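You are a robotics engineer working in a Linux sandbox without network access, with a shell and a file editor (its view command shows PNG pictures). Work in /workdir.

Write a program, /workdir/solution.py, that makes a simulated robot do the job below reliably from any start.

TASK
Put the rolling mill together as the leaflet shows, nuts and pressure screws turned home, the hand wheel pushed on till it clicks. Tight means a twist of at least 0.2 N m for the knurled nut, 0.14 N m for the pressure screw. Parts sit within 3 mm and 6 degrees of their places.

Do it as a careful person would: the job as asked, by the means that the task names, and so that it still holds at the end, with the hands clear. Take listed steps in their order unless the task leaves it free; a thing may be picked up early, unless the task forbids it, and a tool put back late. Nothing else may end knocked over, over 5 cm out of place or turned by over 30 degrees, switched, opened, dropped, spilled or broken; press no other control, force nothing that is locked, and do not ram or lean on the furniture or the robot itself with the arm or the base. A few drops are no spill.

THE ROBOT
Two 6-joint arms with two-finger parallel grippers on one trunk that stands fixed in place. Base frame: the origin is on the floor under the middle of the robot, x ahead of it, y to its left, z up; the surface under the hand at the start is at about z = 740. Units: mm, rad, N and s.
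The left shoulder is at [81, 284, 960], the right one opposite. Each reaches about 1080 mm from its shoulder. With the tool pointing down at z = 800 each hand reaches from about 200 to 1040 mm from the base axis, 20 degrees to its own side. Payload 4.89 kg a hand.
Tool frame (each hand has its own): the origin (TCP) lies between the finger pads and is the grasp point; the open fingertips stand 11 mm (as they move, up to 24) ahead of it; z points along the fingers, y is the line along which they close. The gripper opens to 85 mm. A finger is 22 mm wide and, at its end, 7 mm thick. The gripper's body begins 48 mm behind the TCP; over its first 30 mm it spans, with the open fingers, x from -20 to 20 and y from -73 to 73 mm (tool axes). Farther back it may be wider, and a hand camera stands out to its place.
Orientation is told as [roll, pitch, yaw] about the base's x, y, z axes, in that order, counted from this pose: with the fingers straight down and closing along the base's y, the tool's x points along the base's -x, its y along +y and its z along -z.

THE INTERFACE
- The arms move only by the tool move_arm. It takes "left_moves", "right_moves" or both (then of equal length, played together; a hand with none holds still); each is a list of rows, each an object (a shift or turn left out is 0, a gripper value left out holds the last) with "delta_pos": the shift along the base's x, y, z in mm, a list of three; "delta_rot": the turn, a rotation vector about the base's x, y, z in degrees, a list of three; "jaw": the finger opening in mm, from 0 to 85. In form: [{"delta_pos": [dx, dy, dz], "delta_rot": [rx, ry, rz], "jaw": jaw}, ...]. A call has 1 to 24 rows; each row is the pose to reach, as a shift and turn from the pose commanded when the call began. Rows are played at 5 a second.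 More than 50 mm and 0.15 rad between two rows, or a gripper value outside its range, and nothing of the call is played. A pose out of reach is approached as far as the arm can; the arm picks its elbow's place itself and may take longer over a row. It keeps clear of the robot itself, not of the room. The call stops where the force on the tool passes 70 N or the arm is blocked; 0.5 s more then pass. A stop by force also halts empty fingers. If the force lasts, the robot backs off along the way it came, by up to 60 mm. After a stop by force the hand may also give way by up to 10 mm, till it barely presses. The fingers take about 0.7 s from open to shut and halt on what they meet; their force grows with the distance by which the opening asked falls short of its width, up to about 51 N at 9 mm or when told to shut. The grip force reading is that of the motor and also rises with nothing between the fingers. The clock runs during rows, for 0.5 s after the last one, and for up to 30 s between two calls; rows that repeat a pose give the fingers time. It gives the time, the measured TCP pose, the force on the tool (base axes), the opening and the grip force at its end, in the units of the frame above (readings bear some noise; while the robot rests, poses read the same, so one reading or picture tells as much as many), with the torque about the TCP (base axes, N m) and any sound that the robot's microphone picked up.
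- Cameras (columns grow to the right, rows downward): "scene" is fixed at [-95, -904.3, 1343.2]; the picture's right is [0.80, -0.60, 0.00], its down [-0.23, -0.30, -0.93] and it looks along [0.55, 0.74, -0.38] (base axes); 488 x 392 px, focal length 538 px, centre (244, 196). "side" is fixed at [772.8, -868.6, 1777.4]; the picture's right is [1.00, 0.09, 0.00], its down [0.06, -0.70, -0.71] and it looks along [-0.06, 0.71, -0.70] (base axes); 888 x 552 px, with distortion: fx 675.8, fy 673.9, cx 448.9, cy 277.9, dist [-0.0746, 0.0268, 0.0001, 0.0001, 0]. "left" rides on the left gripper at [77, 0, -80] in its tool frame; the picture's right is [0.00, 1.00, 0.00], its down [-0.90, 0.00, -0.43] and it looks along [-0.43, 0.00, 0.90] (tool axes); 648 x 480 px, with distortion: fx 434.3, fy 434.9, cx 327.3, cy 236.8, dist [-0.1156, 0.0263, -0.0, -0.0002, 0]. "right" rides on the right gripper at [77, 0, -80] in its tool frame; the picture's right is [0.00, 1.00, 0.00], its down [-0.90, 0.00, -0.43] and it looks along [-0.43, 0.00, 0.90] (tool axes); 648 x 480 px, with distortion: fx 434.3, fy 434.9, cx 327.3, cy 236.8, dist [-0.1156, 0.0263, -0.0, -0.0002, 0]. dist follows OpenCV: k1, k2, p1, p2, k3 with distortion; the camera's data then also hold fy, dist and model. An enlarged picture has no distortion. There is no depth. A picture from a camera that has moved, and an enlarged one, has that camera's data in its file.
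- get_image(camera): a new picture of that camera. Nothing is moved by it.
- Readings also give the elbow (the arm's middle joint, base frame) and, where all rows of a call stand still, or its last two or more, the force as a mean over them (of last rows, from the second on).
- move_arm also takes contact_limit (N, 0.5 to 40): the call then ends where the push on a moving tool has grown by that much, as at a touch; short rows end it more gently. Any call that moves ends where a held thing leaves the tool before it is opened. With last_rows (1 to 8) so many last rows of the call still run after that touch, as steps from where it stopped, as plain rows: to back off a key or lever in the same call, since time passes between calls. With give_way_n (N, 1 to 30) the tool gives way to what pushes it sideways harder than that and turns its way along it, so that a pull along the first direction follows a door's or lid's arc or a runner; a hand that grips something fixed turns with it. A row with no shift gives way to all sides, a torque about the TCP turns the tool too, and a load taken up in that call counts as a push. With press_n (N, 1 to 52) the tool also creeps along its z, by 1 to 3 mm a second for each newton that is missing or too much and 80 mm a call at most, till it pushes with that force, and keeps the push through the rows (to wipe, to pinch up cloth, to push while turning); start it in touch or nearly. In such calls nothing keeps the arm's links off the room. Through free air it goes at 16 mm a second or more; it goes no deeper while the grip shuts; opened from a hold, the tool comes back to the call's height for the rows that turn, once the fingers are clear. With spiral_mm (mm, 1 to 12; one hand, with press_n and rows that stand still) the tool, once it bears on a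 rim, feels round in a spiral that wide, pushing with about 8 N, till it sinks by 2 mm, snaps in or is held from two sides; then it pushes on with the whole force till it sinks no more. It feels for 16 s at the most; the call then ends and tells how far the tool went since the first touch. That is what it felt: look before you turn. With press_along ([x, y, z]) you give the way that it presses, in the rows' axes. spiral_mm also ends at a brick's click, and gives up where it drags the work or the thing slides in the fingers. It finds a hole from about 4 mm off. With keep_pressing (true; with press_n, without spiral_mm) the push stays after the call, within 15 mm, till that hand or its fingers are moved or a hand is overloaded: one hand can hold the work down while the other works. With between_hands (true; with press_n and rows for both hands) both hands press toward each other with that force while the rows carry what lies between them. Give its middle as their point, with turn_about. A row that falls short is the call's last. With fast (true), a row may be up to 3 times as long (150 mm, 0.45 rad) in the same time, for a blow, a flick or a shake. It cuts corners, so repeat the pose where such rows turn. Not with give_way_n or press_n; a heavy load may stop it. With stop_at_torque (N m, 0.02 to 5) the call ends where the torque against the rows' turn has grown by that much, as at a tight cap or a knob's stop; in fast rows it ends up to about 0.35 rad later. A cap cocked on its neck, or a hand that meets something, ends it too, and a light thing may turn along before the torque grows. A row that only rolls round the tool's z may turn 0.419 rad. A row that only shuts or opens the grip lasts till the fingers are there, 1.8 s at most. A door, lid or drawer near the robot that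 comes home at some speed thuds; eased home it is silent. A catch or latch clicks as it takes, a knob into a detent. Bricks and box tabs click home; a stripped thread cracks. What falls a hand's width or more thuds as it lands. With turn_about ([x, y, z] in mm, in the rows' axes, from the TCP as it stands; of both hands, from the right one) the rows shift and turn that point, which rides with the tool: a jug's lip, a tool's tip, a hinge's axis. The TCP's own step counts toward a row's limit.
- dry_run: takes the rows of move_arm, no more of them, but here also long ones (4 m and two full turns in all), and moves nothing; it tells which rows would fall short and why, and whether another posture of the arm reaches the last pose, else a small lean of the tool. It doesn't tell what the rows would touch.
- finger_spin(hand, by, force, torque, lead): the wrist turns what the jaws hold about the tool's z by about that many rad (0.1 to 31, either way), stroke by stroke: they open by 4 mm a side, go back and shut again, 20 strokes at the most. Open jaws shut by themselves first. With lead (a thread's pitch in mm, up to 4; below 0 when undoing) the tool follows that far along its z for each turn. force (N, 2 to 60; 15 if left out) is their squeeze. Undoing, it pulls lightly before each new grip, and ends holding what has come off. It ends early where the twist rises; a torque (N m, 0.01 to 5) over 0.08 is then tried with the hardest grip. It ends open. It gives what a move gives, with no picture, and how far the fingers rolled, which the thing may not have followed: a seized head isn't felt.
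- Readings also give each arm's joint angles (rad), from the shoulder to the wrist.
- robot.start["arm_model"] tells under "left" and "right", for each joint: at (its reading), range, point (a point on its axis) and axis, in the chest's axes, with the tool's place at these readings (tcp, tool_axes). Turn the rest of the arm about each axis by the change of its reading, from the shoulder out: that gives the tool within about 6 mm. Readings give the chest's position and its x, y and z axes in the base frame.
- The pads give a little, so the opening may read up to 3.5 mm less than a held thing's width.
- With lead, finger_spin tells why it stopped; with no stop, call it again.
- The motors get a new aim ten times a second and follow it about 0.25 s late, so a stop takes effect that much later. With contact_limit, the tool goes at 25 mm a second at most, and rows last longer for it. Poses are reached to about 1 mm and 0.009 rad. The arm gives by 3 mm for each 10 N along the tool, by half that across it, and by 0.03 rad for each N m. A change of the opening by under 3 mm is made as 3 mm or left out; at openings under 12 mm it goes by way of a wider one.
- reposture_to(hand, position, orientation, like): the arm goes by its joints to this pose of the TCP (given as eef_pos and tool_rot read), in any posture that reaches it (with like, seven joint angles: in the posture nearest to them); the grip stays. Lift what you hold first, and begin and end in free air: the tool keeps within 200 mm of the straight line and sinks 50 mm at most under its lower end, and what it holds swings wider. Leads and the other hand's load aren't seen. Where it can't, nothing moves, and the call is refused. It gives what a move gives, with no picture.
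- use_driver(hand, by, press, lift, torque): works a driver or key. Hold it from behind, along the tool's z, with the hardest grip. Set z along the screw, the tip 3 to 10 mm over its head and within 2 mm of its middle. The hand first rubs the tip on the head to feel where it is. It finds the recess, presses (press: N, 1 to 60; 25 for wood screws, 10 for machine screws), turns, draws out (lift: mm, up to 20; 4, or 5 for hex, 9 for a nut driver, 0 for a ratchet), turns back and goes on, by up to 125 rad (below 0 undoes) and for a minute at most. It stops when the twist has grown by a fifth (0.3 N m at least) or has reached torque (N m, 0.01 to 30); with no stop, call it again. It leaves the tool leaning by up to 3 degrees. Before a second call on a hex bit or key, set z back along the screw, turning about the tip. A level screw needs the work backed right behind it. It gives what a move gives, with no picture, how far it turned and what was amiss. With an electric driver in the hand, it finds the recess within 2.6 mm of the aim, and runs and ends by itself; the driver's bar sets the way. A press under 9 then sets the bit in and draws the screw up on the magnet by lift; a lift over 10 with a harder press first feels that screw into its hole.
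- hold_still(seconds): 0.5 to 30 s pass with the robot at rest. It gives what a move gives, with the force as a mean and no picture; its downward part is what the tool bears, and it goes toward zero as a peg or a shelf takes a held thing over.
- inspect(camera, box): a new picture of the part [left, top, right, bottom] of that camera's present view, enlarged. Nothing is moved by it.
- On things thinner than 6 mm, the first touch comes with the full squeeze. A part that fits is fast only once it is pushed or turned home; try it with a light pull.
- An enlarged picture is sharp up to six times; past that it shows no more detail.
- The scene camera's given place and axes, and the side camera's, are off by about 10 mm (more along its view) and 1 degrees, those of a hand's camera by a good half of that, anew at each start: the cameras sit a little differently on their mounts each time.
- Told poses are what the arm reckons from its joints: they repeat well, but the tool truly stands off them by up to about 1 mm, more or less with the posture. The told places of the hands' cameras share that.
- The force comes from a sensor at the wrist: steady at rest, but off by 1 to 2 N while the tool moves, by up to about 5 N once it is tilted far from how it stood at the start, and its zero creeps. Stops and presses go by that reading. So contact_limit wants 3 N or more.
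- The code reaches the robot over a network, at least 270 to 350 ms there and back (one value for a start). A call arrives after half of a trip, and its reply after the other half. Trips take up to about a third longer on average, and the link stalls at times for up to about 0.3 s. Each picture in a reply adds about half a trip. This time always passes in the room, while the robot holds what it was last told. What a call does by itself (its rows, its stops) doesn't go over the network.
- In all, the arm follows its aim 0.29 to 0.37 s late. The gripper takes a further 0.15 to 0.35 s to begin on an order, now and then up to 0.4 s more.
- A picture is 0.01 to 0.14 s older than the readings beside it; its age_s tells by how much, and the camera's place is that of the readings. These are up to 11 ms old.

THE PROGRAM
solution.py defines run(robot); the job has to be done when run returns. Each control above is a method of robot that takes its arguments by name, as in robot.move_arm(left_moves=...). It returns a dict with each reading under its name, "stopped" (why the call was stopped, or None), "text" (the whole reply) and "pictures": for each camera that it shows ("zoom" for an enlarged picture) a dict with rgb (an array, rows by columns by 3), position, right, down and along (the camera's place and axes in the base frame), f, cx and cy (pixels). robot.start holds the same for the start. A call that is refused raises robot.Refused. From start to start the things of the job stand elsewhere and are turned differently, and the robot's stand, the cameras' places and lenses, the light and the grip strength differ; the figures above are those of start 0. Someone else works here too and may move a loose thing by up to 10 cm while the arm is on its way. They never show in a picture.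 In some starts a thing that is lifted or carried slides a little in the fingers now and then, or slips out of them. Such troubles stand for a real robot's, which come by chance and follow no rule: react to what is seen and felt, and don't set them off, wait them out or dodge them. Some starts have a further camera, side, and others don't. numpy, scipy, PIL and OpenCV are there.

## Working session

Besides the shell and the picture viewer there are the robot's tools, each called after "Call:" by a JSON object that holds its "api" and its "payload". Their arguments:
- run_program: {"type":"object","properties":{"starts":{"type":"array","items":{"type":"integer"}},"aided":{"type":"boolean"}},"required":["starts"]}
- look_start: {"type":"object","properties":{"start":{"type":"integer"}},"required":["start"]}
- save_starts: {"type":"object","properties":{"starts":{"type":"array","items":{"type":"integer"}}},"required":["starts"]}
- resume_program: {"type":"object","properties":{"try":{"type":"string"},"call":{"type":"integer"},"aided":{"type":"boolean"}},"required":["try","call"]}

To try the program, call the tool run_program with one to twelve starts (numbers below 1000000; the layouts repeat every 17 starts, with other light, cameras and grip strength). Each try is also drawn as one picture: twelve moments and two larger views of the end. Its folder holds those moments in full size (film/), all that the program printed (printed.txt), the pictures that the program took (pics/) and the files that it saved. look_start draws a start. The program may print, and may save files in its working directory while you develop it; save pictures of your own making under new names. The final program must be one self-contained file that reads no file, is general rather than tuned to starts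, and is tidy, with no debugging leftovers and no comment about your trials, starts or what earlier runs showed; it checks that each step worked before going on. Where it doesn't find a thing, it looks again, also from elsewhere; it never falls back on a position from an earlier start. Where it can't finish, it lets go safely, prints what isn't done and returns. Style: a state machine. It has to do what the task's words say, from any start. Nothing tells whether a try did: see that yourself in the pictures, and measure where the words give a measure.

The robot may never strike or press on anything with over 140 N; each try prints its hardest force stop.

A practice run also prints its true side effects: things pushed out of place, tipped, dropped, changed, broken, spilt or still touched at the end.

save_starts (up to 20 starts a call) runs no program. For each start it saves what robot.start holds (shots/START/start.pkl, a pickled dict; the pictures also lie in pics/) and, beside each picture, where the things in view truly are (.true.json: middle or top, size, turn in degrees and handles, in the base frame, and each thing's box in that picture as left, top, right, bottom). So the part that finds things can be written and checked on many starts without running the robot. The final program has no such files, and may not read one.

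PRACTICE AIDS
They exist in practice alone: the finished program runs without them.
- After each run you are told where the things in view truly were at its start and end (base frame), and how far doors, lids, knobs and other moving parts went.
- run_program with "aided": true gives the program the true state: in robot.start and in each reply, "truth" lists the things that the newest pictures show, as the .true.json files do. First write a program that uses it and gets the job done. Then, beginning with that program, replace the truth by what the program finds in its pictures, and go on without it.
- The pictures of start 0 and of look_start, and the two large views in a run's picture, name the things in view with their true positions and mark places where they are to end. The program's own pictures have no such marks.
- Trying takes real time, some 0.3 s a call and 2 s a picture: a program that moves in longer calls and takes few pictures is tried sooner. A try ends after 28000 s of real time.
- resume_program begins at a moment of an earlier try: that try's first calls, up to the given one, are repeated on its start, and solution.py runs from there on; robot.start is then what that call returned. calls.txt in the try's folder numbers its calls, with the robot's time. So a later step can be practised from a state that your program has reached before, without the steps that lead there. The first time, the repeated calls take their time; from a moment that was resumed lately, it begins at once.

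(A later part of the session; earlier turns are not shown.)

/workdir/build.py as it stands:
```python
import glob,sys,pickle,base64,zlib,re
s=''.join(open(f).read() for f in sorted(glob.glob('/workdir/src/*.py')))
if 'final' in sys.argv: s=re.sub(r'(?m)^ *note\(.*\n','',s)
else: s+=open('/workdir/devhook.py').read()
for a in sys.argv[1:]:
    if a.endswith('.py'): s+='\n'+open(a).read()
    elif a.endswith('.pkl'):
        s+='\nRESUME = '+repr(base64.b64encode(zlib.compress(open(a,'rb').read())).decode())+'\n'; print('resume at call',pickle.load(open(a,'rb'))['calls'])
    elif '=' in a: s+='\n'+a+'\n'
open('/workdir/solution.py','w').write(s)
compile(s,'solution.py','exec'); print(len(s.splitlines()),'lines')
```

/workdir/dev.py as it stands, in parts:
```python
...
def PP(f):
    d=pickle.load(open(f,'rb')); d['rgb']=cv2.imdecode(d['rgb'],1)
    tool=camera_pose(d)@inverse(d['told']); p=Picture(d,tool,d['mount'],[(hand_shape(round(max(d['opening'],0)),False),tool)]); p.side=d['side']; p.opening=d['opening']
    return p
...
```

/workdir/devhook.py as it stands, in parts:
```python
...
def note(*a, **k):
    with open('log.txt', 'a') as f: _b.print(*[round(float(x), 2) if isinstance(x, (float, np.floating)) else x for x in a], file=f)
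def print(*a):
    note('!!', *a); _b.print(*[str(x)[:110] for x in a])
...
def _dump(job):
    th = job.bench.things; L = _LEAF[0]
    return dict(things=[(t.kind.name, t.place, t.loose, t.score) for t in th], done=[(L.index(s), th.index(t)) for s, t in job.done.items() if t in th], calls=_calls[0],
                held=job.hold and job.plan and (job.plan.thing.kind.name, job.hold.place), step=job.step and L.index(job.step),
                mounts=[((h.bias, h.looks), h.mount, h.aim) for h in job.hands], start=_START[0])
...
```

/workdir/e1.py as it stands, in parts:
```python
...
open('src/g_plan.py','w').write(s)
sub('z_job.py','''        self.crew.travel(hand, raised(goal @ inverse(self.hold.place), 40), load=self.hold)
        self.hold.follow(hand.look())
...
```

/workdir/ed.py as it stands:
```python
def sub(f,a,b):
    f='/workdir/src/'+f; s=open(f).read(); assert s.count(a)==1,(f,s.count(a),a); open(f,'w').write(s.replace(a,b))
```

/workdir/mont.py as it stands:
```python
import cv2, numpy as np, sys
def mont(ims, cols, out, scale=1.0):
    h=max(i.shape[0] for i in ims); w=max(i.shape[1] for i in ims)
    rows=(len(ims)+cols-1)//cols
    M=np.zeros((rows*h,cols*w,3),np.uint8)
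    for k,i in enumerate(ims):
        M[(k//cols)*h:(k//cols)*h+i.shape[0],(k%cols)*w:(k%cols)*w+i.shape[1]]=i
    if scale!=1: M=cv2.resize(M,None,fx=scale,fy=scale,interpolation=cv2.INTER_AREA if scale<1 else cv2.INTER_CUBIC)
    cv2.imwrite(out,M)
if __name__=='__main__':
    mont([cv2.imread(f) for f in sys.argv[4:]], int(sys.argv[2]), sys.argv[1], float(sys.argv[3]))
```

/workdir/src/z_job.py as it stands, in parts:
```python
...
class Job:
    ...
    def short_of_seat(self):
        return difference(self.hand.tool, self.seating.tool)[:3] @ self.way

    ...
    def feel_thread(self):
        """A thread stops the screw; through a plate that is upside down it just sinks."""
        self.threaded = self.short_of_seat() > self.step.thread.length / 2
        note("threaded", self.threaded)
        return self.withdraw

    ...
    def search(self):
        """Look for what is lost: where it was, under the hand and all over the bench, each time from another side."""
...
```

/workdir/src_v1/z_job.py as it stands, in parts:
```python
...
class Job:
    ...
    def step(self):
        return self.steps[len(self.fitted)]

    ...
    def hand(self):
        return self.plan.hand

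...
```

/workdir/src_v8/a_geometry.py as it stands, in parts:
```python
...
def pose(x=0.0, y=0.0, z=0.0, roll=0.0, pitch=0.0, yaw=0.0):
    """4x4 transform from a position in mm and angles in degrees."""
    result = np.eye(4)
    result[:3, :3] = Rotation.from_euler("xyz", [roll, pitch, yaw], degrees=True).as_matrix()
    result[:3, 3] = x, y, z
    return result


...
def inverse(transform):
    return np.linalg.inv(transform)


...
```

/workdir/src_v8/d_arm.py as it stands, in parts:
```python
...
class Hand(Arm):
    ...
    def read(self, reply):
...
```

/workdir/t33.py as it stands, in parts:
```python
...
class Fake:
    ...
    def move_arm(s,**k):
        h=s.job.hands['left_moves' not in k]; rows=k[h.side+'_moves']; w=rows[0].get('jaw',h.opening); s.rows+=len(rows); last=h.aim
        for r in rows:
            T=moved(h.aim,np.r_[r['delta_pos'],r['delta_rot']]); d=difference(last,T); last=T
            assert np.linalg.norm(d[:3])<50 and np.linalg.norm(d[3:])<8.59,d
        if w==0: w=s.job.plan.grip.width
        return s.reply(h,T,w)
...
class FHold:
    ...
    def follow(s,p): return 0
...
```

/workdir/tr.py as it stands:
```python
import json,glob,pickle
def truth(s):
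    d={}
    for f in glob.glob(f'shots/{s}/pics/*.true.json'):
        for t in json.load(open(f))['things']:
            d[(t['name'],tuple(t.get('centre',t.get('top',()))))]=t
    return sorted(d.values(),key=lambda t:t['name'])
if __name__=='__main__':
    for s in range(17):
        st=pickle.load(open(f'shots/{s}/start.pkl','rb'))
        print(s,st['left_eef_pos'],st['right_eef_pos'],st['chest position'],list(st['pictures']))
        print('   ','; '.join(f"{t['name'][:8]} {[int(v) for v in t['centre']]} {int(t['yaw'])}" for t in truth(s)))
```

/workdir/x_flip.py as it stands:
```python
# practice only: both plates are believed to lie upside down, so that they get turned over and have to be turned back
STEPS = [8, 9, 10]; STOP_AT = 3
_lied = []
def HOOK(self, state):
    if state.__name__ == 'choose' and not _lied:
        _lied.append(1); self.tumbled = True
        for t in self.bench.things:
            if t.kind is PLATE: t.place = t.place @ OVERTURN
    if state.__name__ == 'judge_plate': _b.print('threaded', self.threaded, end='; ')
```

Call:
{"api": "run_program", "payload": {"starts": [0]}}

```text
start 0: the program crashed; ended at 162 s after 70 calls; force stops 0; side effects: none; picture: runs/042_start0/film.png
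truly, at the start (base frame, mm): saddle bearing middle [531.0, 238.0, 750.0], turned -106.0 degrees; saddle bearing middle [516.0, 298.0, 750.0], turned -116.0 degrees; double bearing middle [611.0, 347.0, 760.0], turned -81.0 degrees; double bearing middle [897.0, 327.0, 760.0], turned 12.0 degrees; arch bearing middle [838.0, 159.0, 756.0], turned -93.0 degrees; arch bearing middle [704.0, 203.0, 756.0], turned -90.0 degrees; long roller middle [707.0, -240.0, 768.0], turned 0.0 degrees; short roller middle [793.0, -224.0, 768.0], turned -180.0 degrees; bridge plate middle [685.0, 421.0, 746.0], turned -18.0 degrees; bridge plate middle [516.0, 395.0, 746.0], turned 164.0 degrees; feed table middle [506.0, 141.0, 756.0], turned -46.0 degrees; feed table middle [548.0, -20.0, 756.0], turned 142.0 degrees; gear guard middle [841.0, 441.0, 799.0], turned 134.0 degrees; knurled nut middle [477.0, -107.0, 747.0], turned -65.0 degrees; knurled nut middle [871.0, -28.0, 747.0], turned -56.0 degrees; knurled nut middle [617.0, 289.0, 747.0], turned 4.0 degrees
truly, at the end (base frame, mm): saddle bearing middle [531.0, 238.0, 750.0], turned -106.0 degrees; saddle bearing middle [516.0, 298.0, 750.0], turned -116.0 degrees; double bearing middle [611.0, 347.0, 760.0], turned -81.0 degrees; double bearing middle [897.0, 327.0, 760.0], turned 12.0 degrees; arch bearing middle [838.0, 159.0, 756.0], turned -93.0 degrees; arch bearing middle [704.0, 203.0, 756.0], turned -90.0 degrees; long roller middle [707.0, -240.0, 768.0], turned 0.0 degrees; short roller middle [793.0, -224.0, 768.0], turned -180.0 degrees; bridge plate middle [685.0, 421.0, 746.0], turned -18.0 degrees; bridge plate middle [700.0, 102.0, 883.0], turned 90.0 degrees; feed table middle [482.0, 140.0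, 756.0], turned -71.0 degrees; feed table middle [548.0, -20.0, 756.0], turned 142.0 degrees; gear guard middle [841.0, 441.0, 799.0], turned 134.0 degrees; knurled nut middle [477.0, -107.0, 747.0], turned -65.0 degrees; knurled nut middle [871.0, -28.0, 747.0], turned -56.0 degrees; knurled nut middle [617.0, 289.0, 747.0], turned 4.0 degrees
   [  0.71,  -0.  ,   0.71, -15.7 ],
       [  0.  ,   0.  ,   0.  ,   1.  ]]), width=24, cost=9.3, firm=False, twins=None), Grip(tool=array([[-0.64,  0.  , -0.77, 22.43],
       [ 0.  ,  1.  ,  0.  ,  0.  ],
       [ 0.77,  0.  , -0.64, 25.82],
       [ 0.  ,  0.  ,  0.  ,  1.  ]]), width=24, cost=9.8, firm=False, twins=None), Grip(tool=array([[ 0.64, -0.  , -0.77, 22.43],
       [ 0.  , -1.  ,  0.  ,  0.  ],
       [-0.77, -0.  , -0.64, 25.82],
       [ 0.  ,  0.  ,  0.  ,  1.  ]]), width=24, cost=9.8, firm=False, twins=None), Grip(tool=array([[ -0.64,   0.  ,  -0.77,  22.43],
       [ -0.  ,  -1.  ,   0.  ,  -0.  ],
       [ -0.77,   0.  ,   0.64, -13.82],
       [  0.  ,   0.  ,   0.  ,   1.  ]]), width=24, cost=9.8, firm=False, twins=None), Grip(tool=array([[  0.64,   0.  ,  -0.77,  22.43],
       [  0.  ,   1.  ,   0.  ,  -0.  ],
       [  0.77,  -0.  ,   0.64, -13.82],
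       [  0.  ,   0.  ,   0.  ,   1.  ]]), width=24, cost=9.8, firm=False, twins=None)], stand=None, contents=(), rivals=(), hollow=False, pushes=[Grip(tool=array([[-1.  ,  0.  ,  0.  ,  0.  ],
       [ 0.  ,  1.  ,  0.  ,  0.  ],
       [ 0.  ,  0.  , -1.  , 39.64],
       [ 0.  ,  0.  ,  0.  ,  1.  ]]), width=13, cost=0.0, firm=True, twins=None), Grip(tool=array([[ 1.  , -0.  ,  0.  ,  0.  ],
       [-0.  , -1.  ,  0.  ,  0.  ],
       [ 0.  , -0.  , -1.  , 39.64],
       [ 0.  ,  0.  ,  0.  ,  1.  ]]), width=13, cost=0.0, firm=True, twins=None), Grip(tool=array([[-0.94,  0.  , -0.34,  8.43],
       [ 0.  ,  1.  ,  0.  ,  0.  ],
       [ 0.34,  0.  , -0.94, 41.16],
       [ 0.  ,  0.  ,  0.  ,  1.  ]]), width=13, cost=2.0, firm=True, twins=None), Grip(tool=array([[ 0.94, -0.  , -0.34,  8.43],
       [ 0.  , -1.  ,  0.  ,  0.  ],
       [-0.34, -0.  , -0.94, 41.16],
       [ 0.  ,  0.  ,  0.  ,  1.  ]]), width=13, cost=2.0, firm=True, twins=None), Grip(tool=array([[-0.94,  0.  ,  0.34, -8.43],
       [ 0.  ,  1.  ,  0.  ,  0.  ],
       [-0.34,  0.  , -0.94, 41.16],
       [ 0.  ,  0.  ,  0.  ,  1.  ]]), width=13, cost=2.0, firm=True, twins=None), Grip(tool=array([[ 0.94, -0.  ,  0.34, -8.43],
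       [-0.  , -1.  ,  0.  ,  0.  ],
       [ 0.34, -0.  , -0.94, 41.16],
       [ 0.  ,  0.  ,  0.  ,  1.  ]]), width=13, cost=2.0, firm=True, twins=None)]), seat=array([[  1.,   0.,   0.,   0.],
       [  0.,   1.,   0.,  52.],
       [  0.,   0.,   1., 137.],
       [  0.,   0.,   0.,   1.]]), entry=25, rim=25, slack=0.0, thread=None, way=array([-0., -0., -1.]), gauges=None)) is not in list
```

```bash
cd /workdir && sed -i 's/step=job.step and L.index(job.step),/step=L.index(job.step) if job.step in L else None,/' devhook.py && awk '/== choose/{f=1} f' runs/042_start0/log.txt | grep -v "^ *\[p" | head -52 | cut -c1-170; python3 build.py x_flip.py
```

```text
== choose step 0 bridge plate cpu 20
plan right bridge plate [514.73 395.37 745.24] tilt 39.99 skew 0 w 24 goal [ 570.71 -190.98  787.55]
== approach step 0 bridge plate cpu 22
  #43 t=105 move r22 [38] -> [499.7 339.1 816. ] F[-0.3 -0.4  1.6] w38.0 g0.0 
seen 0.95 [ 0.5   0.76 -0.37 -0.01  0.01 -0.04]
== grasp step 0 bridge plate cpu 22
  #45 t=109 move r7 contact=5.0 -> [510.6 377.2 769.3] F[-0.2 -0.9  1.4] w38.0 g0.0 
  #46 t=111 move r1 [0] -> [510.6 377.2 769.6] F[-0.4 -0.6  2.4] w23.9 g50.4 
held 0.9 [-0.17 -0.18 -0.39 -0.04  0.02  0.02] [-0.86 -0.09  1.76  0.04  0.8   0.14]
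  #48 t=113 move r3  -> [510.8 377.7 809.7] F[ 0.1  0.  -0.6] w23.9 g51.0 
== put_down step 0 bridge plate cpu 22
  #49 t=117 move r24  -> [589.7  62.4 856.5] F[-0.2 -0.2  1.1] w0.0 g41.0 STOP stopped in row 12 (right hand): the held thing left the tool; the commanded pose is now th
!! Setback: the right arm was stopped on its way: stopped in row 12 (right hand): the held thing left the tool; the commanded pose is now the measured one
== recover step 0 bridge plate cpu 23
== search step 0 bridge plate cpu 23
  #50 t=123 move r24  -> [ 327.9 -569.  1145.5] F[ 1.  -0.1  0.6] w0.0 g40.6 
  #51 t=124 move r1  -> [ 290.9 -560.2 1150.8] F[ 1.1 -0.1 -0.1] w0.0 g40.8 
  #52 t=126 move l7 [85] -> [444.9 394.8 975.9] F[ 0.1 -0.4  1. ] w85.1 g0.0 
lacking [] []
== choose step 0 bridge plate cpu 25
plan left bridge plate [543.63 111.71 745.54] tilt 0.01 skew 0 w 24 goal None
== approach step 0 bridge plate cpu 25
  #54 t=132 move l12 [38] -> [544.4 111.2 826.2] F[0.8 0.  1. ] w38.0 g0.0 
seen 0.84 [ 0.64  0.12 -0.51  0.1   0.07  0.52]
== grasp step 0 bridge plate cpu 25
  #56 t=136 move l7 contact=5.0 -> [545.  112.  765.9] F[-0.4  0.4  0.5] w38.0 g0.0 
  #57 t=138 move l1 [0] -> [545.  112.1 765.6] F[-0.2  0.1  0.2] w23.9 g50.9 
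held 0.88 [-0.06 -0.25 -0.27 -0.06 -0.03  0.  ] [-0.31  0.03  0.49  0.01 -0.41  0.05]
  #59 t=140 move l3  -> [545.6 111.5 805.3] F[ 0.4  0.  -1.6] w23.9 g50.5 
== carry step 0 bridge plate cpu 25
  #60 t=146 move l22  -> [699.8 102.  938.1] F[ 0.  -0.1 -1. ] w23.9 g51.1 
== align step 0 bridge plate cpu 26
hold 0.83 [ 0.07  0.1  -0.21  0.12  0.35  0.2 ]
error [ 0.1  -0.06 -0.52 -0.28  0.14 -0.18]
  #62 t=148 move l1 contact=5.0 -> [699.9 102.3 932.5] F[ 0.4  0.1 -1.1] w23.9 g51.2 
hold 0.85 [ 0.02  0.1  -0.16  0.15  0.28  0.2 ]
error [ 0.07 -0.12  0.07 -0.28  0.16 -0.21]
== insert step 0 bridge plate cpu 27
  #64 t=152 move l7 contact=7.0 -> [700.2 102.2 902.6] F[-1.   0.4  1.8] w23.9 g50.3 
short 0.1
== release step 0 bridge plate cpu 27
  #65 t=154 move l1 [32] -> [700.2 102.2 902.6] F[-0.3  0.   0.4] w32.4 g0.1 
  #66 t=155 move l2  -> [700.1 102.5 935.3] F[ 0.4 -0.3  0. ] w32.4 g0.1 
== verify step 0 bridge plate cpu 27
  #67 t=157 move l2 [85] -> [ 659.5  102.5 1005.2] F[-0.5  0.8  0.2] w85.1 g0.1 
seat 0.78 -0.07
== choose step 1 pressure screw cpu 27
plan left pressure screw [805.31 326.73 767.02] tilt 0.05 skew 0 w 34 goal None
== approach step 1 pressure screw cpu 27
  #69 t=161 move l10 [48] -> [806.4 326.7 863.1] F[-0.1  0.   1.1] w48.4 g0.0 
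Traceback (most recent call last):
  File "solution.py", line 2536, in run
2561 lines
```

Call:
{"api": "run_program", "payload": {"starts": [0]}}

```text
start 0: the program ran to its end; ended at 302 s after 163 calls; force stops 0; side effects: none; picture: runs/043_start0/film.png
truly, at the start (base frame, mm): saddle bearing middle [531.0, 238.0, 750.0], turned -106.0 degrees; saddle bearing middle [516.0, 298.0, 750.0], turned -116.0 degrees; double bearing middle [611.0, 347.0, 760.0], turned -81.0 degrees; double bearing middle [897.0, 327.0, 760.0], turned 12.0 degrees; arch bearing middle [838.0, 159.0, 756.0], turned -93.0 degrees; arch bearing middle [704.0, 203.0, 756.0], turned -90.0 degrees; long roller middle [707.0, -240.0, 768.0], turned 0.0 degrees; short roller middle [793.0, -224.0, 768.0], turned -180.0 degrees; bridge plate middle [685.0, 421.0, 746.0], turned -18.0 degrees; bridge plate middle [516.0, 395.0, 746.0], turned 164.0 degrees; feed table middle [506.0, 141.0, 756.0], turned -46.0 degrees; feed table middle [548.0, -20.0, 756.0], turned 142.0 degrees; gear guard middle [841.0, 441.0, 799.0], turned 134.0 degrees; knurled nut middle [477.0, -107.0, 747.0], turned -65.0 degrees; knurled nut middle [871.0, -28.0, 747.0], turned -56.0 degrees; knurled nut middle [617.0, 289.0, 747.0], turned 4.0 degrees
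truly, at the end (base frame, mm): saddle bearing middle [531.0, 238.0, 750.0], turned -106.0 degrees; saddle bearing middle [516.0, 298.0, 750.0], turned -116.0 degrees; double bearing middle [611.0, 347.0, 760.0], turned -81.0 degrees; double bearing middle [897.0, 327.0, 760.0], turned 12.0 degrees; arch bearing middle [838.0, 159.0, 756.0], turned -93.0 degrees; arch bearing middle [704.0, 203.0, 756.0], turned -90.0 degrees; long roller middle [707.0, -240.0, 768.0], turned 0.0 degrees; short roller middle [793.0, -224.0, 768.0], turned -180.0 degrees; bridge plate middle [685.0, 421.0, 746.0], turned -18.0 degrees; bridge plate middle [805.0, 326.0, 766.0], turned 90.0 degrees; feed table middle [506.0, 141.0, 756.0], turned -46.0 degrees; feed table middle [548.0, -20.0, 756.0], turned 142.0 degrees; gear guard middle [841.0, 441.0, 799.0], turned 134.0 degrees; knurled nut middle [477.0, -107.0, 747.0], turned -65.0 degrees; knurled nut middle [871.0, -28.0, 747.0], turned -56.0 degrees; knurled nut middle [617.0, 289.0, 747.0], turned 4.0 degrees
Setback: the right arm was stopped on its way: stopped in row 4 (right hand): the held thing left the tool; th
Setback: the pressure screw did not reach the table
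Setback: the pressure screw did not reach the table
Setback: the pressure screw did not reach the table
Setback: the pressure screw did not reach the table
Setback: the pressure screw did not reach the table
Setback: the pressure screw did not reach the table
Setback: the pressure screw did not reach the table
Setback: the pressure screw did not reach the table
Setback: the pressure screw did not reach the table
Setback: the pressure screw did not reach the table
Setback: the pressure screw did not reach the table
Setback: the pressure screw did not reach the table
Setback: the pressure screw did not reach the table
Setback: the pressure screw did not reach the table
Setback: the pressure screw did not reach the table
Not done: bridge plate, knurled nut, saddle bearing, saddle bearing, long roller, double bearing, double beari
```

```bash
cd /workdir && awk '/== insert step 1/{f=1} f' runs/043_start0/log.txt | grep -v "^ *\[p" | head -12 | cut -c1-170
cat > solution.py <<'E'
import numpy as np
def show(tag, r):
    print(tag, r['left_eef_pos'], round(r['left_tool_rot'][2], 2), 'F', r['left_ft_force'], 'w', r['left_grip_width'], (r.get('stopped') or '')[:50], [(t['centre']) for t in r.get('truth', []) if 'plate' in t['name'] and t['centre'][2] > 800])
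    return r
def go(robot, d, n, rot=0, **k):
    return robot.move_arm(left_moves=[{'delta_pos': (np.array(d, float) * (i + 1) / n).tolist(), 'delta_rot': [0, 0, rot * (i + 1) / n]} for i in range(n)], **k)
def run(robot):
    show('start', robot.start)
    for rot in (0, 10, 20, 40, 60):
        if rot: show(f'turn {rot}', go(robot, (0, 0, 0), rot // 8 + 1, rot))
        r = show('up', go(robot, (0, 0, 6), 2))
        t = [t['centre'][2] for t in robot.get_image(camera='left')['truth'] if 'plate' in t['name'] and t['centre'][2] > 800]
        print('plate', t)
        if t[0] < 884.5: break
        show('down', go(robot, (0, 0, -6), 2))
E
grep -A1 "== insert step 1" runs/043_start0/log.txt | head -2 | tail -1 | cut -c1-10
```

```text
== insert step 1 pressure screw cpu 32
  #94 t=212 move l4 contact=7.0 -> [701.2 102.  943. ] F[0.4 0.1 0.9] w34.7 g51.0 STOP stopped in row 4 (left hand): the force on the tool changed by as much as was asked
short 7.22
== feel_thread step 1 pressure screw cpu 32
threaded True
== withdraw step 1 pressure screw cpu 32
  #95 t=213 move l4  -> [700.4 102.5 975.7] F[ 0.4  0.1 -2.2] w34.7 g51.1 
== put_back step 1 pressure screw cpu 32
== put_down step 1 pressure screw cpu 32
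  #96 t=217 move l11  -> [805.5 325.9 842.2] F[ 0.5 -0.2 -1.3] w34.7 g51.1 
hold 0.76 [-1.06 -0.26  0.52  0.33 -0.74  0.3 ]
  #98 t=219 move l2 contact=5.0 -> [805.7 326.  827.3] F[ 0.2 -0.1 -1.7] w34.7 g51.2 
  #94 t=21
```

Call:
{"api": "resume_program", "payload": {"try": "043_start0", "call": 94, "aided": true}}

```text
start 0: the program ran to its end; ended at 218 s after 6 calls; force stops 0; side effects: mill screw0 is still touched; picture: runs/044_start0/film.png
truly, at the start (base frame, mm): saddle bearing middle [531.0, 238.0, 750.0], turned -106.0 degrees; saddle bearing middle [516.0, 298.0, 750.0], turned -116.0 degrees; double bearing middle [611.0, 347.0, 760.0], turned -81.0 degrees; double bearing middle [897.0, 327.0, 760.0], turned 12.0 degrees; arch bearing middle [838.0, 159.0, 756.0], turned -93.0 degrees; arch bearing middle [704.0, 203.0, 756.0], turned -90.0 degrees; long roller middle [707.0, -240.0, 768.0], turned 0.0 degrees; short roller middle [793.0, -224.0, 768.0], turned -180.0 degrees; bridge plate middle [685.0, 421.0, 746.0], turned -18.0 degrees; bridge plate middle [516.0, 395.0, 746.0], turned 164.0 degrees; feed table middle [506.0, 141.0, 756.0], turned -46.0 degrees; feed table middle [548.0, -20.0, 756.0], turned 142.0 degrees; gear guard middle [841.0, 441.0, 799.0], turned 134.0 degrees; knurled nut middle [477.0, -107.0, 747.0], turned -65.0 degrees; knurled nut middle [871.0, -28.0, 747.0], turned -56.0 degrees; knurled nut middle [617.0, 289.0, 747.0], turned 4.0 degrees
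truly, at the end (base frame, mm): saddle bearing middle [531.0, 238.0, 750.0], turned -106.0 degrees; saddle bearing middle [516.0, 298.0, 750.0], turned -116.0 degrees; double bearing middle [611.0, 347.0, 760.0], turned -81.0 degrees; double bearing middle [897.0, 327.0, 760.0], turned 12.0 degrees; arch bearing middle [838.0, 159.0, 756.0], turned -93.0 degrees; arch bearing middle [704.0, 203.0, 756.0], turned -90.0 degrees; long roller middle [707.0, -240.0, 768.0], turned 0.0 degrees; short roller middle [793.0, -224.0, 768.0], turned -180.0 degrees; bridge plate middle [685.0, 421.0, 746.0], turned -18.0 degrees; bridge plate middle [700.0, 102.0, 883.0], turned 91.0 degrees; feed table middle [506.0, 141.0, 756.0], turned -46.0 degrees; feed table middle [548.0, -20.0, 756.0], turned 142.0 degrees; gear guard middle [841.0, 441.0, 799.0], turned 134.0 degrees; knurled nut middle [477.0, -107.0, 747.0], turned -65.0 degrees; knurled nut middle [871.0, -28.0, 747.0], turned -56.0 degrees; knurled nut middle [617.0, 289.0, 747.0], turned 4.0 degrees
start [701.3, 101.9, 943.2] 0.04 F [0.4, 0.1, 0.9] w 34.7 stopped in row 4 (left hand): the force on the too [[700.0, 102.0, 883.0]]
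up [700.7, 102.0, 947.9] 0.04 F [0.2, -0.3, -2.6] w 34.7  [[700.0, 102.0, 888.0]]
plate [888.0]
down [701.3, 102.1, 943.1] 0.04 F [-0.1, -0.3, -0.4] w 34.7  [[700.0, 102.0, 883.0]]
turn 10 [701.3, 102.3, 943.2] 0.21 F [0.3, 0.3, 0.5] w 34.7  [[700.0, 102.0, 883.0]]
up [700.6, 101.7, 948.9] 0.21 F [0.2, -0.2, -0.5] w 34.4  [[700.0, 102.0, 883.0]]
plate [883.0]
```

```bash
cd /workdir && python3 - <<'E'
from ed import sub
sub('z_job.py','''        """A thread stops the screw; through a plate that is upside down it just sinks."""
        self.threaded = self.short_of_seat() > self.step.thread.length / 2
        note("threaded", self.threaded)
''','''        """The screw sinks through a plate that is upside down. A thread stops it, and holds it till it is undone."""
        self.threaded = self.short_of_seat() > self.step.thread.length / 2
        note("threaded", self.threaded)
        axis = pose(*(self.hand.aim @ self.hold.place)[:3, 3])
        self.hand.follow([axis @ pose(yaw=yaw) @ inverse(axis) @ self.hand.aim for yaw in (6, 12, 18, 24)])
''')
E
python3 build.py x_flip.py
```

```text
2563 lines
```

Call:
{"api": "run_program", "payload": {"starts": [1,3]}}

```text
start 1: the program ran to its end; ended at 253 s after 108 calls; force stops 0; side effects: none; picture: runs/045_start1/film.png
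truly, at the start (base frame, mm): saddle bearing middle [679.0, 257.0, 750.0], turned -82.0 degrees; saddle bearing middle [759.0, 402.0, 750.0], turned -95.0 degrees; double bearing middle [692.0, 35.0, 760.0], turned -12.0 degrees; double bearing middle [736.0, 473.0, 760.0], turned -53.0 degrees; arch bearing middle [750.0, 304.0, 756.0], turned -91.0 degrees; arch bearing middle [848.0, 332.0, 756.0], turned -55.0 degrees; long roller middle [857.0, -190.0, 768.0], turned 0.0 degrees; short roller middle [943.0, -174.0, 768.0], turned -180.0 degrees; bridge plate middle [699.0, 137.0, 746.0], turned -9.0 degrees; bridge plate middle [681.0, 567.0, 746.0], turned -7.0 degrees; feed table middle [755.0, -70.0, 756.0], turned -66.0 degrees; feed table middle [738.0, -156.0, 756.0], turned -75.0 degrees; gear guard middle [896.0, 453.0, 799.0], turned 118.0 degrees; knurled nut middle [983.0, 6.0, 747.0], turned -54.0 degrees; knurled nut middle [822.0, -20.0, 747.0], turned 131.0 degrees; knurled nut middle [845.0, 246.0, 747.0], turned -153.0 degrees
truly, at the end (base frame, mm): saddle bearing middle [679.0, 257.0, 750.0], turned -82.0 degrees; saddle bearing middle [759.0, 402.0, 750.0], turned -95.0 degrees; double bearing middle [692.0, 35.0, 760.0], turned -12.0 degrees; double bearing middle [736.0, 473.0, 760.0], turned -53.0 degrees; arch bearing middle [750.0, 304.0, 756.0], turned -91.0 degrees; arch bearing middle [848.0, 332.0, 756.0], turned -55.0 degrees; long roller middle [857.0, -190.0, 768.0], turned 0.0 degrees; short roller middle [943.0, -174.0, 768.0], turned -180.0 degrees; bridge plate middle [850.0, 152.0, 883.0], turned -90.0 degrees; bridge plate middle [681.0, 567.0, 746.0], turned -7.0 degrees; feed table middle [755.0, -70.0, 756.0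], turned -66.0 degrees; feed table middle [738.0, -156.0, 756.0], turned -75.0 degrees; gear guard middle [896.0, 453.0, 799.0], turned 118.0 degrees; knurled nut middle [983.0, 6.0, 747.0], turned -54.0 degrees; knurled nut middle [822.0, -20.0, 747.0], turned 131.0 degrees; knurled nut middle [845.0, 246.0, 747.0], turned -153.0 degrees
Setback: the bridge plate is not seen where it was
Setback: the pressure screw did not reach the table
Setback: the left arm has no clear way
Setback: the left arm has no clear way
Setback: the left arm has no clear way
Setback: the left arm has no clear way
Setback: the left arm has no clear way
Setback: the left arm has no clear way
Setback: the left arm has no clear way
Setback: the left arm has no clear way
Setback: the left arm has no clear way
Setback: the left arm has no clear way
Setback: the left arm has no clear way
Setback: the left arm has no clear way
Setback: the left arm has no clear way
Setback: the left arm has no clear way
Not done: bridge plate, knurled nut, saddle bearing, saddle bearing, long roller, double bearing, double beari

start 3: the program ran to its end; ended at 425 s after 217 calls; force stops 0; side effects: none; picture: runs/045_start3/film.png
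truly, at the start (base frame, mm): saddle bearing middle [374.0, 213.0, 750.0], turned -104.0 degrees; saddle bearing middle [383.0, 408.0, 750.0], turned -70.0 degrees; double bearing middle [364.0, 1.0, 760.0], turned 47.0 degrees; double bearing middle [486.0, 283.0, 760.0], turned 87.0 degrees; arch bearing middle [554.0, 287.0, 756.0], turned -103.0 degrees; arch bearing middle [519.0, 399.0, 756.0], turned -99.0 degrees; long roller middle [557.0, -190.0, 768.0], turned 0.0 degrees; short roller middle [643.0, -174.0, 768.0], turned -180.0 degrees; bridge plate middle [627.0, 573.0, 746.0], turned -83.0 degrees; bridge plate middle [473.0, 528.0, 746.0], turned -37.0 degrees; feed table middle [432.0, -116.0, 756.0], turned -163.0 degrees; feed table middle [493.0, -375.0, 756.0], turned 0.0 degrees; gear guard middle [383.0, 337.0, 799.0], turned -176.0 degrees; knurled nut middle [418.0, 132.0, 747.0], turned -78.0 degrees; knurled nut middle [372.0, 109.0, 747.0], turned -110.0 degrees; knurled nut middle [567.0, -57.0, 747.0], turned 176.0 degrees
truly, at the end (base frame, mm): saddle bearing middle [374.0, 213.0, 750.0], turned -104.0 degrees; saddle bearing middle [383.0, 408.0, 750.0], turned -70.0 degrees; double bearing middle [364.0, 1.0, 760.0], turned 47.0 degrees; double bearing middle [486.0, 283.0, 760.0], turned 87.0 degrees; arch bearing middle [554.0, 287.0, 756.0], turned -103.0 degrees; arch bearing middle [519.0, 399.0, 756.0], turned -99.0 degrees; long roller middle [557.0, -190.0, 768.0], turned 0.0 degrees; short roller middle [643.0, -174.0, 768.0], turned -180.0 degrees; bridge plate middle [627.0, 573.0, 746.0], turned -83.0 degrees; bridge plate middle [550.0, 153.0, 883.0], turned 90.0 degrees; feed table middle [432.0, -116.0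, 756.0], turned -163.0 degrees; feed table middle [493.0, -375.0, 756.0], turned 0.0 degrees; gear guard middle [383.0, 337.0, 799.0], turned -176.0 degrees; knurled nut middle [418.0, 132.0, 747.0], turned -78.0 degrees; knurled nut middle [372.0, 109.0, 747.0], turned -110.0 degrees; knurled nut middle [567.0, -57.0, 747.0], turned 176.0 degrees
threaded False; Setback: the pressure screw did not reach the table
Setback: the pressure screw did not reach the table
Setback: the pressure screw did not reach the table
Setback: the pressure screw did not reach the table
Setback: the pressure screw did not reach the table
Setback: the pressure screw did not reach the table
Setback: the pressure screw did not reach the table
Setback: the pressure screw did not reach the table
Setback: the pressure screw did not reach the table
Setback: the pressure screw did not reach the table
Setback: the pressure screw did not reach the table
Setback: the pressure screw did not reach the table
Setback: the pressure screw did not reach the table
Setback: the pressure screw did not reach the table
Setback: the pressure screw did not reach the table
Not done: bridge plate, knurled nut, saddle bearing, saddle bearing, long roller, double bearing, double beari
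```

```bash
cd /workdir && f(){ grep -v "^ *\[p" | cut -c1-150; }; echo START1; awk '/== choose/{f=1} f' runs/045_start1/log.txt | f | grep -v "^hold\|^error" | head -62 | grep -v "^==" ; echo START3; awk '/== feel_thread/{f=1} f' runs/045_start3/log.txt | f | grep -v "^hold\|^error\|^==" | head -84 | cut -c1-120
```

```text
START1
plan right bridge plate [701.34 137.44 746.35] tilt 15.04 skew 0 w 24 goal [ 806.75 -385.21  752.74]
  #43 t=113 move r17 [38] -> [696.6 116.5 828.5] F[0.2 0.5 0.1] w38.4 g0.0 
seen 0.64 [-0.42 -0.46 -0.34  0.07 -0.01  0.38]
  #45 t=117 move r7 contact=5.0 -> [698.8 130.7 770.8] F[0.5 0.6 0.4] w38.4 g0.0 
  #46 t=119 move r1 [0] -> [698.8 130.8 770.9] F[ 0.1 -0.2  2. ] w24.0 g56.8 
held 0.69 [-0.36 -0.17 -0.99  0.21 -0.02  0.23] [-1.9   0.29  3.23  0.13 -2.56  0.46]
  #48 t=121 move r3  -> [698.8 130.9 810.8] F[-0.4  0.4 -2.2] w24.0 g56.5 
  #49 t=130 move r24  -> [ 806.8 -383.9  822.2] F[ 0.9  0.6 -1.8] w24.0 g56.1 
  #51 t=132 move r2 contact=5.0 -> [ 808.5 -382.   805. ] F[ 0.3  1.1 -1.8] w24.0 g57.0 
  #52 t=134 move r6 contact=5.0 -> [ 808.3 -382.   780.3] F[ 0.1  0.1 -1.6] w24.0 g57.1 STOP stopped in row 6 (right hand): the force on the tool chan
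  #53 t=136 move r1 [36] -> [ 808.3 -382.   780.6] F[0.  0.4 0. ] w36.0 g0.1 
  #54 t=137 move r3  -> [ 794.6 -422.5  822.5] F[ 0.3  0.6 -0.2] w36.0 g0.1 
plan right bridge plate [ 809.75 -380.02  752.74] tilt 20.0 skew 0 w 12 goal [ 930.92 -349.96  740.74]
  #55 t=142 move r13 [26] -> [ 833.2 -394.1  832.3] F[-0.9  0.9 -0.1] w26.0 g0.0 
seen 0.0 [-2.78  6.2   0.   -0.    0.   -4.69]
!! Setback: the bridge plate is not seen where it was
  #57 t=145 move r8 [85] -> [ 736.7 -380.6  977.9] F[ 0.3 -0.1  0.4] w85.2 g0.0 
lacking [] [[936.0, -481.0, 751.0]]
plan right bridge plate [ 822.68 -360.5   746.57] tilt 30.04 skew 0 w 24 goal None
  #59 t=151 move r12 [38] -> [ 857.1 -384.4  822.5] F[-0.3 -0.1  0.7] w38.4 g0.1 
seen 0.75 [-0.08 -0.36 -0.25  0.01  0.01 -0.49]
  #61 t=155 move r7 contact=5.0 -> [ 831.4 -368.   770.9] F[-0.6 -0.3  0.4] w38.4 g0.0 
  #62 t=157 move r1 [0] -> [ 831.4 -368.1  770.9] F[-0.5 -0.2  0.3] w24.0 g55.9 
held 0.7 [ 0.16 -0.29 -0.45  0.    0.01 -0.2 ] [-1.3  -0.14  2.37  0.02 -2.83 -0.32]
  #64 t=159 move r3  -> [ 831.7 -368.1  811. ] F[-0.3 -0.2 -2. ] w24.0 g56.9 
  #65 t=166 move r24  -> [ 876.6 -196.2  883.4] F[-0.3  0.9 -1.8] w24.0 g56.2 
  #66 t=172 move r24  -> [852.   85.6 956. ] F[ 0.4  0.1 -1.6] w24.0 g56.4 
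  #67 t=174 move r3  -> [837.7 152.  943.5] F[ 0.8  1.3 -1.7] w24.0 g56.8 
  #69 t=176 move r1 contact=5.0 -> [836.8 151.3 938.4] F[ 1.1  0.5 -1.8] w24.0 g56.8 
  #71 t=177 move r1 contact=5.0 -> [836.1 150.6 939.2] F[ 1.9  0.4 -1.6] w24.0 g57.2 
  #73 t=179 move r1 contact=5.0 -> [835.7 151.2 938.7] F[ 1.5 -0.1 -2. ] w24.0 g56.5 
  #75 t=182 move r7 contact=7.0 -> [835.7 151.9 908.1] F[3.9 2.  1. ] w24.0 g56.9 
short -0.87
  #76 t=184 move r1 [32] -> [835.7 151.8 908.2] F[0.7 0.7 0.1] w32.0 g0.1 
  #77 t=186 move r2  -> [835.4 151.5 942.3] F[ 0.9  0.4 -0.2] w32.0 g0.1 
  #78 t=192 move r24 [85] -> [797.4 152.7 995.7] F[0.8 0.2 0.3] w85.2 g0.1 
  #79 t=193 move r2 [85] -> [ 792.9  151.8 1000.5] F[ 0.6  1.2 -0.2] w85.2 g0.1 
seat 0.75 -1.06
plan left pressure screw [956.92 376.97 768.09] tilt 0.02 skew 0 w 34 goal None
  #81 t=200 move r24  -> [ 473.3 -578.  1225.9] F[0.4 0.1 0.2] w85.2 g0.1 
  #82 t=202 move r5  -> [ 288.7 -560.2 1150.6] F[0.4 0.2 0.1] w85.2 g0.0 
  #83 t=207 move l21 [48] -> [955.8 375.6 864. ] F[ 0.5  0.3 -0.7] w48.4 g0.1 
seen 0.66 [-0.21 -0.88  0.01  0.   -0.01  0.35]
START3
threaded False
  #92 t=214 move l4  -> [550.1 151.6 935.1] F[ 0.3  0.8 -1. ] w34.8 g44.0 
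  #93 t=216 move l5  -> [549.7 151.8 976.9] F[ 0.8  0.6 -1.7] w34.8 g43.5 
  #94 t=220 move l12  -> [655.9 375.1 842.8] F[ 0.5  0.3 -0.4] w34.8 g44.1 
  #96 t=222 move l2 contact=5.0 -> [655.8 375.7 828.2] F[ 0.1  0.6 -0.6] w34.8 g43.9 
  #97 t=224 move l6 contact=5.0 -> [656.1 375.8 802.9] F[0.4 0.5 0.7] w34.8 g43.7 STOP stopped in row 6 (left hand): the
  #98 t=226 move l1 [47] -> [656.1 375.8 803. ] F[0.2 0.7 0.9] w46.8 g0.0 
  #99 t=228 move l3  -> [655.5 375.8 863.2] F[-0.2  1.1 -0.5] w46.8 g0.1 
plan left bridge plate [549.08 151.42 882.64] tilt 40.0 skew 0 w 24 goal [ 703.69 -317.65  787.64]
  #100 t=233 move l10 [38] -> [600.9 151.8 945.6] F[0.3 3.1 0.4] w37.6 g0.1 
seen 0.81 [-0.62 -0.75 -0.6  -0.01 -0.08 -0.11]
  #102 t=237 move l7 contact=5.0 -> [561.7 151.1 898.4] F[0.6 2.5 0.4] w37.6 g0.0 
  #103 t=239 move l1 [0] -> [561.8 151.1 898.5] F[0.9 2.5 1.1] w24.0 g43.3 
held 0.8 [ 0.4   0.16 -0.43 -0.01 -0.04  0.09] [-0.93 -0.14  2.81  0.03  0.34 -0.09]
  #105 t=241 move l3  -> [561.5 151.3 938.5] F[ 0.   2.9 -2.1] w24.0 g44.0 
  #106 t=249 move l24  -> [ 699.2 -317.1  903.6] F[-0.7  1.1 -4. ] w24.0 g43.8 
  #107 t=250 move l2  -> [ 695.1 -312.2  840.4] F[-0.6  1.3 -3.7] w24.0 g43.9 
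  #109 t=252 move l2 contact=5.0 -> [ 697.5 -313.1  824. ] F[-1.2  1.4 -3.4] w24.0 g44.0 
  #110 t=255 move l6 contact=5.0 -> [ 696.9 -313.3  799.7] F[-0.7  1.2 -0.7] w24.0 g43.8 STOP stopped in row 6 (left han
  #111 t=256 move l1 [36] -> [ 696.8 -313.4  799.6] F[-1.   1.  -1.6] w36.4 g0.1 
  #112 t=258 move l3  -> [ 657.4 -290.4  837.4] F[-0.4  1.3 -1.8] w36.4 g0.0 
plan right bridge plate [ 708.89 -320.65  787.64] tilt 50.0 skew 0 w 24 goal None
  #113 t=265 move l24  -> [ 445.1  390.7 1167.4] F[0.9 0.9 0. ] w36.4 g0.0 
  #114 t=267 move l3  -> [ 330.8  400.6 1150.4] F[ 0.9  0.9 -0.1] w36.4 g0.1 
  #115 t=272 move r20 [38] -> [ 763.  -351.2  839.8] F[-1.7  0.  -1.1] w38.0 g0.1 
seen 0.83 [ 1.16 -0.66 -0.58  0.09  0.05  1.96]
  #117 t=276 move r6 contact=5.0 -> [ 724.5 -329.   800.5] F[-1.6  0.  -1.7] w38.0 g0.0 
  #118 t=277 move r1 [0] -> [ 724.6 -329.2  800.6] F[-1.9 -0.5 -1.6] w24.0 g44.1 
held 0.81 [-0.34 -0.56 -0.31 -0.09 -0.08 -0.19] [-2.29  0.12  2.21 -0.33 -0.26  0.59]
  #120 t=279 move r3  -> [ 724.9 -329.3  840.4] F[-1.8  0.2 -3.5] w24.0 g43.7 
  #121 t=287 move r24  -> [543.8 -15.4 945.9] F[ 1.5 -1.2 -1.8] w24.0 g43.9 
  #122 t=289 move r6  -> [537.1 152.6 934.5] F[ 2.3 -1.1 -1.3] w24.0 g44.1 
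  #124 t=291 move r1 contact=5.0 -> [538.2 151.9 929.6] F[ 2.  -0.9 -1.7] w24.0 g43.4 
  #126 t=293 move r1 contact=5.0 -> [537.4 152.1 929.2] F[ 2.2 -0.8 -1.7] w24.0 g43.8 
  #128 t=295 move r7 contact=7.0 -> [537.7 152.3 923.9] F[ 1.8 -0.5 -0.1] w24.0 g44.0 STOP stopped in row 4 (right hand)
short 24.18
  #129 t=300 move r8 press_n=12 press_a=[ 0.  0. -1.] spiral_=4 -> [536.5 152.  899.7] F[ 1.5 -0.9 -1. ] w24.0 g43.9 STO
     TEXT the right tool went since the first touch: [-1.3, -0.4, -24.3] | stopped in row 8 (right hand): it sank and be
  #130 t=301 move r1  -> [536.5 151.9 903.2] F[ 1.7 -0.5 -2.4] w24.0 g43.8 
  #131 t=302 move r2 contact=7.0 -> [536.4 151.9 899.7] F[ 2.8 -0.9  1.6] w24.0 g44.3 
short -0.62
  #132 t=304 move r1 [32] -> [536.5 151.8 898.7] F[ 2.8 -0.9  0.2] w32.4 g0.1 
  #133 t=305 move r2  -> [536.2 151.7 934.1] F[ 2.3 -1.  -0.1] w32.4 g0.0 
  #134 t=307 move r5 [85] -> [ 510.1  151.5 1006. ] F[ 0.6 -0.6 -0.8] w85.2 g0.1 
seat 0.77 1.09
plan left pressure screw [655.72 303.49 766.91] tilt 0.03 skew 0 w 34 goal None
  #136 t=314 move r24  -> [ 291.  -559.4 1150.3] F[ 0.3 -0.1 -0.1] w85.2 g0.0 
  #137 t=317 move l13 [48] -> [656.6 303.5 863.5] F[0.2 0.6 0.2] w48.4 g0.0 
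seen 0.66 [-1.39 -0.34 -0.03  0.   -0.    1.35]
  #139 t=321 move l7 contact=5.0 -> [655.1 304.1 803.2] F[0.9 0.3 0.6] w48.4 g0.1 
  #140 t=323 move l1 [0] -> [655.1 304.  803.4] F[0.6 1.  0.8] w34.8 g43.2 
held 0.68 [-0.17  0.66  0.13 -0.   -0.02 -0.45] [-0.17 -0.03 -0.08  0.04 -0.31  0.08]
  #142 t=325 move l3  -> [655.6 303.8 842.9] F[ 0.8  0.8 -1.6] w34.8 g43.5 
  #143 t=330 move l13  -> [549.5 151.4 977.5] F[ 0.2  0.6 -1.2] w34.8 g43.0 
  #145 t=332 move l3 contact=5.0 -> [549.8 151.6 954.1] F[ 0.3  0.7 -1. ] w34.8 g42.9 
  #147 t=335 move l4 contact=7.0 -> [551.  151.2 945.1] F[0.5 1.1 0.1] w34.8 g42.8 STOP stopped in row 4 (left hand): th
short 7.72
threaded True
  #148 t=336 move l4  -> [550.6 151.7 945. ] F[0.7 2.6 0.2] w33.6 g37.3 
  #149 t=338 move l4  -> [550.7 151.8 977.8] F[ 0.5  0.2 -1.8] w33.6 g38.1 
  #150 t=342 move l11  -> [654.6 303.7 843.2] F[-0.1  1.  -0.4] w33.6 g38.2 
  #152 t=344 move l3 contact=5.0 -> [658.7 304.9 820.3] F[-0.1  0.9  1.7] w33.6 g38.1 STOP stopped in row 3 (left hand):
  #153 t=346 move l7 contact=5.0 -> [658.6 304.9 820.3] F[0.1 0.7 0.4] w33.6 g38.4 STOP stopped in row 2 (left hand): th
!! Setback: the pressure screw did not reach the table
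  #154 t=347 move l1  -> [659.4 303.5 832.2] F[ 0.4  0.7 -1.6] w33.6 g37.7 
  #156 t=350 move l3 contact=5.0 -> [663.5 304.5 812.5] F[-0.1  0.2 -1.6] w33.6 g38.2 STOP stopped in row 3 (left hand):
  #157 t=351 move l7 contact=5.0 -> [663.  304.2 807.9] F[-0.3  1.2  0.7] w33.6 g37.8 STOP stopped in row 3 (left hand):
!! Setback: the pressure screw did not reach the table
  #158 t=353 move l1  -> [663.5 304.8 821.9] F[ 0.   1.6 -1.3] w33.2 g37.7 
  #160 t=355 move l2 contact=5.0 -> [663.  305.  818.6] F[0.4 1.2 0.2] w33.2 g37.5 STOP stopped in row 2 (left hand): th
  #161 t=356 move l9 contact=5.0 -> [663.5 304.9 818.5] F[0.8 1.3 0.9] w33.2 g37.3 STOP stopped in row 2 (left hand): th
!! Setback: the pressure screw did not reach the table
  #162 t=357 move l1  -> [661.4 304.5 818.9] F[1.2 1.  0.8] w33.2 g37.8 
  #164 t=359 move l2 contact=5.0 -> [661.5 304.6 818.9] F[0.6 0.6 0.4] w33.2 g37.4 STOP stopped in row 2 (left hand): th
  #165 t=360 move l9 contact=5.0 -> [661.5 304.8 818.9] F[1.1 1.1 1.2] w33.2 g37.4 STOP stopped in row 2 (left hand): th
!! Setback: the pressure screw did not reach the table
  #166 t=362 move l1  -> [661.8 304.5 818.6] F[0.5 1.9 3.5] w33.2 g37.8 
  #168 t=364 move l2 contact=5.0 -> [661.8 304.5 818.6] F[1.3 1.7 1.3] w33.2 g37.5 STOP stopped in row 2 (left hand): th
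  #169 t=365 move l9 contact=5.0 -> [661.4 304.7 818.6] F[-0.3  1.5  0.5] w33.2 g37.6 STOP stopped in row 3 (left hand):
!! Setback: the pressure screw did not reach the table
  #170 t=366 move l1  -> [661.2 304.6 818.6] F[0.2 1.7 0.7] w33.2 g37.7 
  #172 t=368 move l2 contact=5.0 -> [661.4 304.5 818.6] F[0.3 1.2 0. ] w33.2 g37.5 STOP stopped in row 2 (left hand): th
  #173 t=370 move l9 contact=5.0 -> [661.2 304.6 818.6] F[0.1 1.4 0.4] w33.2 g37.4 STOP stopped in row 2 (left hand): th
!! Setback: the pressure screw did not reach the table
```

```bash
cd /workdir && export OMP_NUM_THREADS=1; grep -n -A14 "#145 \|#150 " runs/045_start3/log.txt | grep "\[p\|hold" | head -8; awk '/== feel_thread/{f=1} f' runs/045_start1/log.txt | head -24 | cut -c1-130; python3 - <<'E'
from dev import *
import re
L=open('runs/045_start3/log.txt').read()
a=re.search(r'#145 .*\n *\[p(\d+)',L).group(1); b=re.search(r'#150 .*\n *\[p(\d+)',L).group(1); c=re.search(r'#154 .*\n *\[p(\d+)',L).group(1)
ims=[cv2.resize(PP(f'runs/045_start3/p{n}.pkl').rgb[150:450,180:480,::-1],None,fx=1.6,fy=1.6,interpolation=cv2.INTER_CUBIC) for n in (a,b,c)]
cv2.imwrite('view/a.png',np.hstack(ims))
E
```

```text
244-  [p046 left]
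245-hold 0.7 [ 0.4  -0.15  0.    0.19  0.6  -0.32]
258-  [p047 left]
259-hold 0.37 [  7.1   -0.31 -11.68  -0.12   2.9   -0.51]
267-  [p048 left]
268-hold 0.44 [ -7.69   0.    -8.97  -0.22 -16.49  -0.7 ]
== feel_thread step 1 pressure screw cpu 40
threaded True
  #99 t=232 move l4  -> [850.7 151.8 946. ] F[0.3 0.4 2.1] w33.2 g57.3 
== withdraw step 1 pressure screw cpu 40
  #100 t=233 move l4  -> [850.4 151.9 976.8] F[ 0.1 -0.1 -1.7] w33.2 g56.9 
== put_back step 1 pressure screw cpu 40
== put_down step 1 pressure screw cpu 40
  #101 t=237 move l11  -> [955.6 376.1 845.1] F[-0.1  0.3 -1. ] w33.2 g56.5 
  [p038 left]
hold 0.36 [ 4.02  0.03 -5.98 -0.3  -6.52 -0.83]
  #103 t=240 move l3 contact=5.0 -> [960.1 375.9 829.1] F[ 0.6  0.2 -1.2] w33.2 g56.7 
  #104 t=241 move l7 contact=5.0 -> [960.1 376.  819.5] F[ 0.5  0.8 -1. ] w33.2 g56.5 
!! Setback: the pressure screw did not reach the table
== recover step 1 pressure screw cpu 41
== put_back step 1 pressure screw cpu 41
== put_down step 1 pressure screw cpu 41
!! Setback: the left arm has no clear way
== recover step 1 pressure screw cpu 41
== put_back step 1 pressure screw cpu 41
== put_down step 1 pressure screw cpu 41
!! Setback: the left arm has no clear way
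== recover step 1 pressure screw cpu 41
== put_back step 1 pressure screw cpu 41
== put_down step 1 pressure screw cpu 41
```

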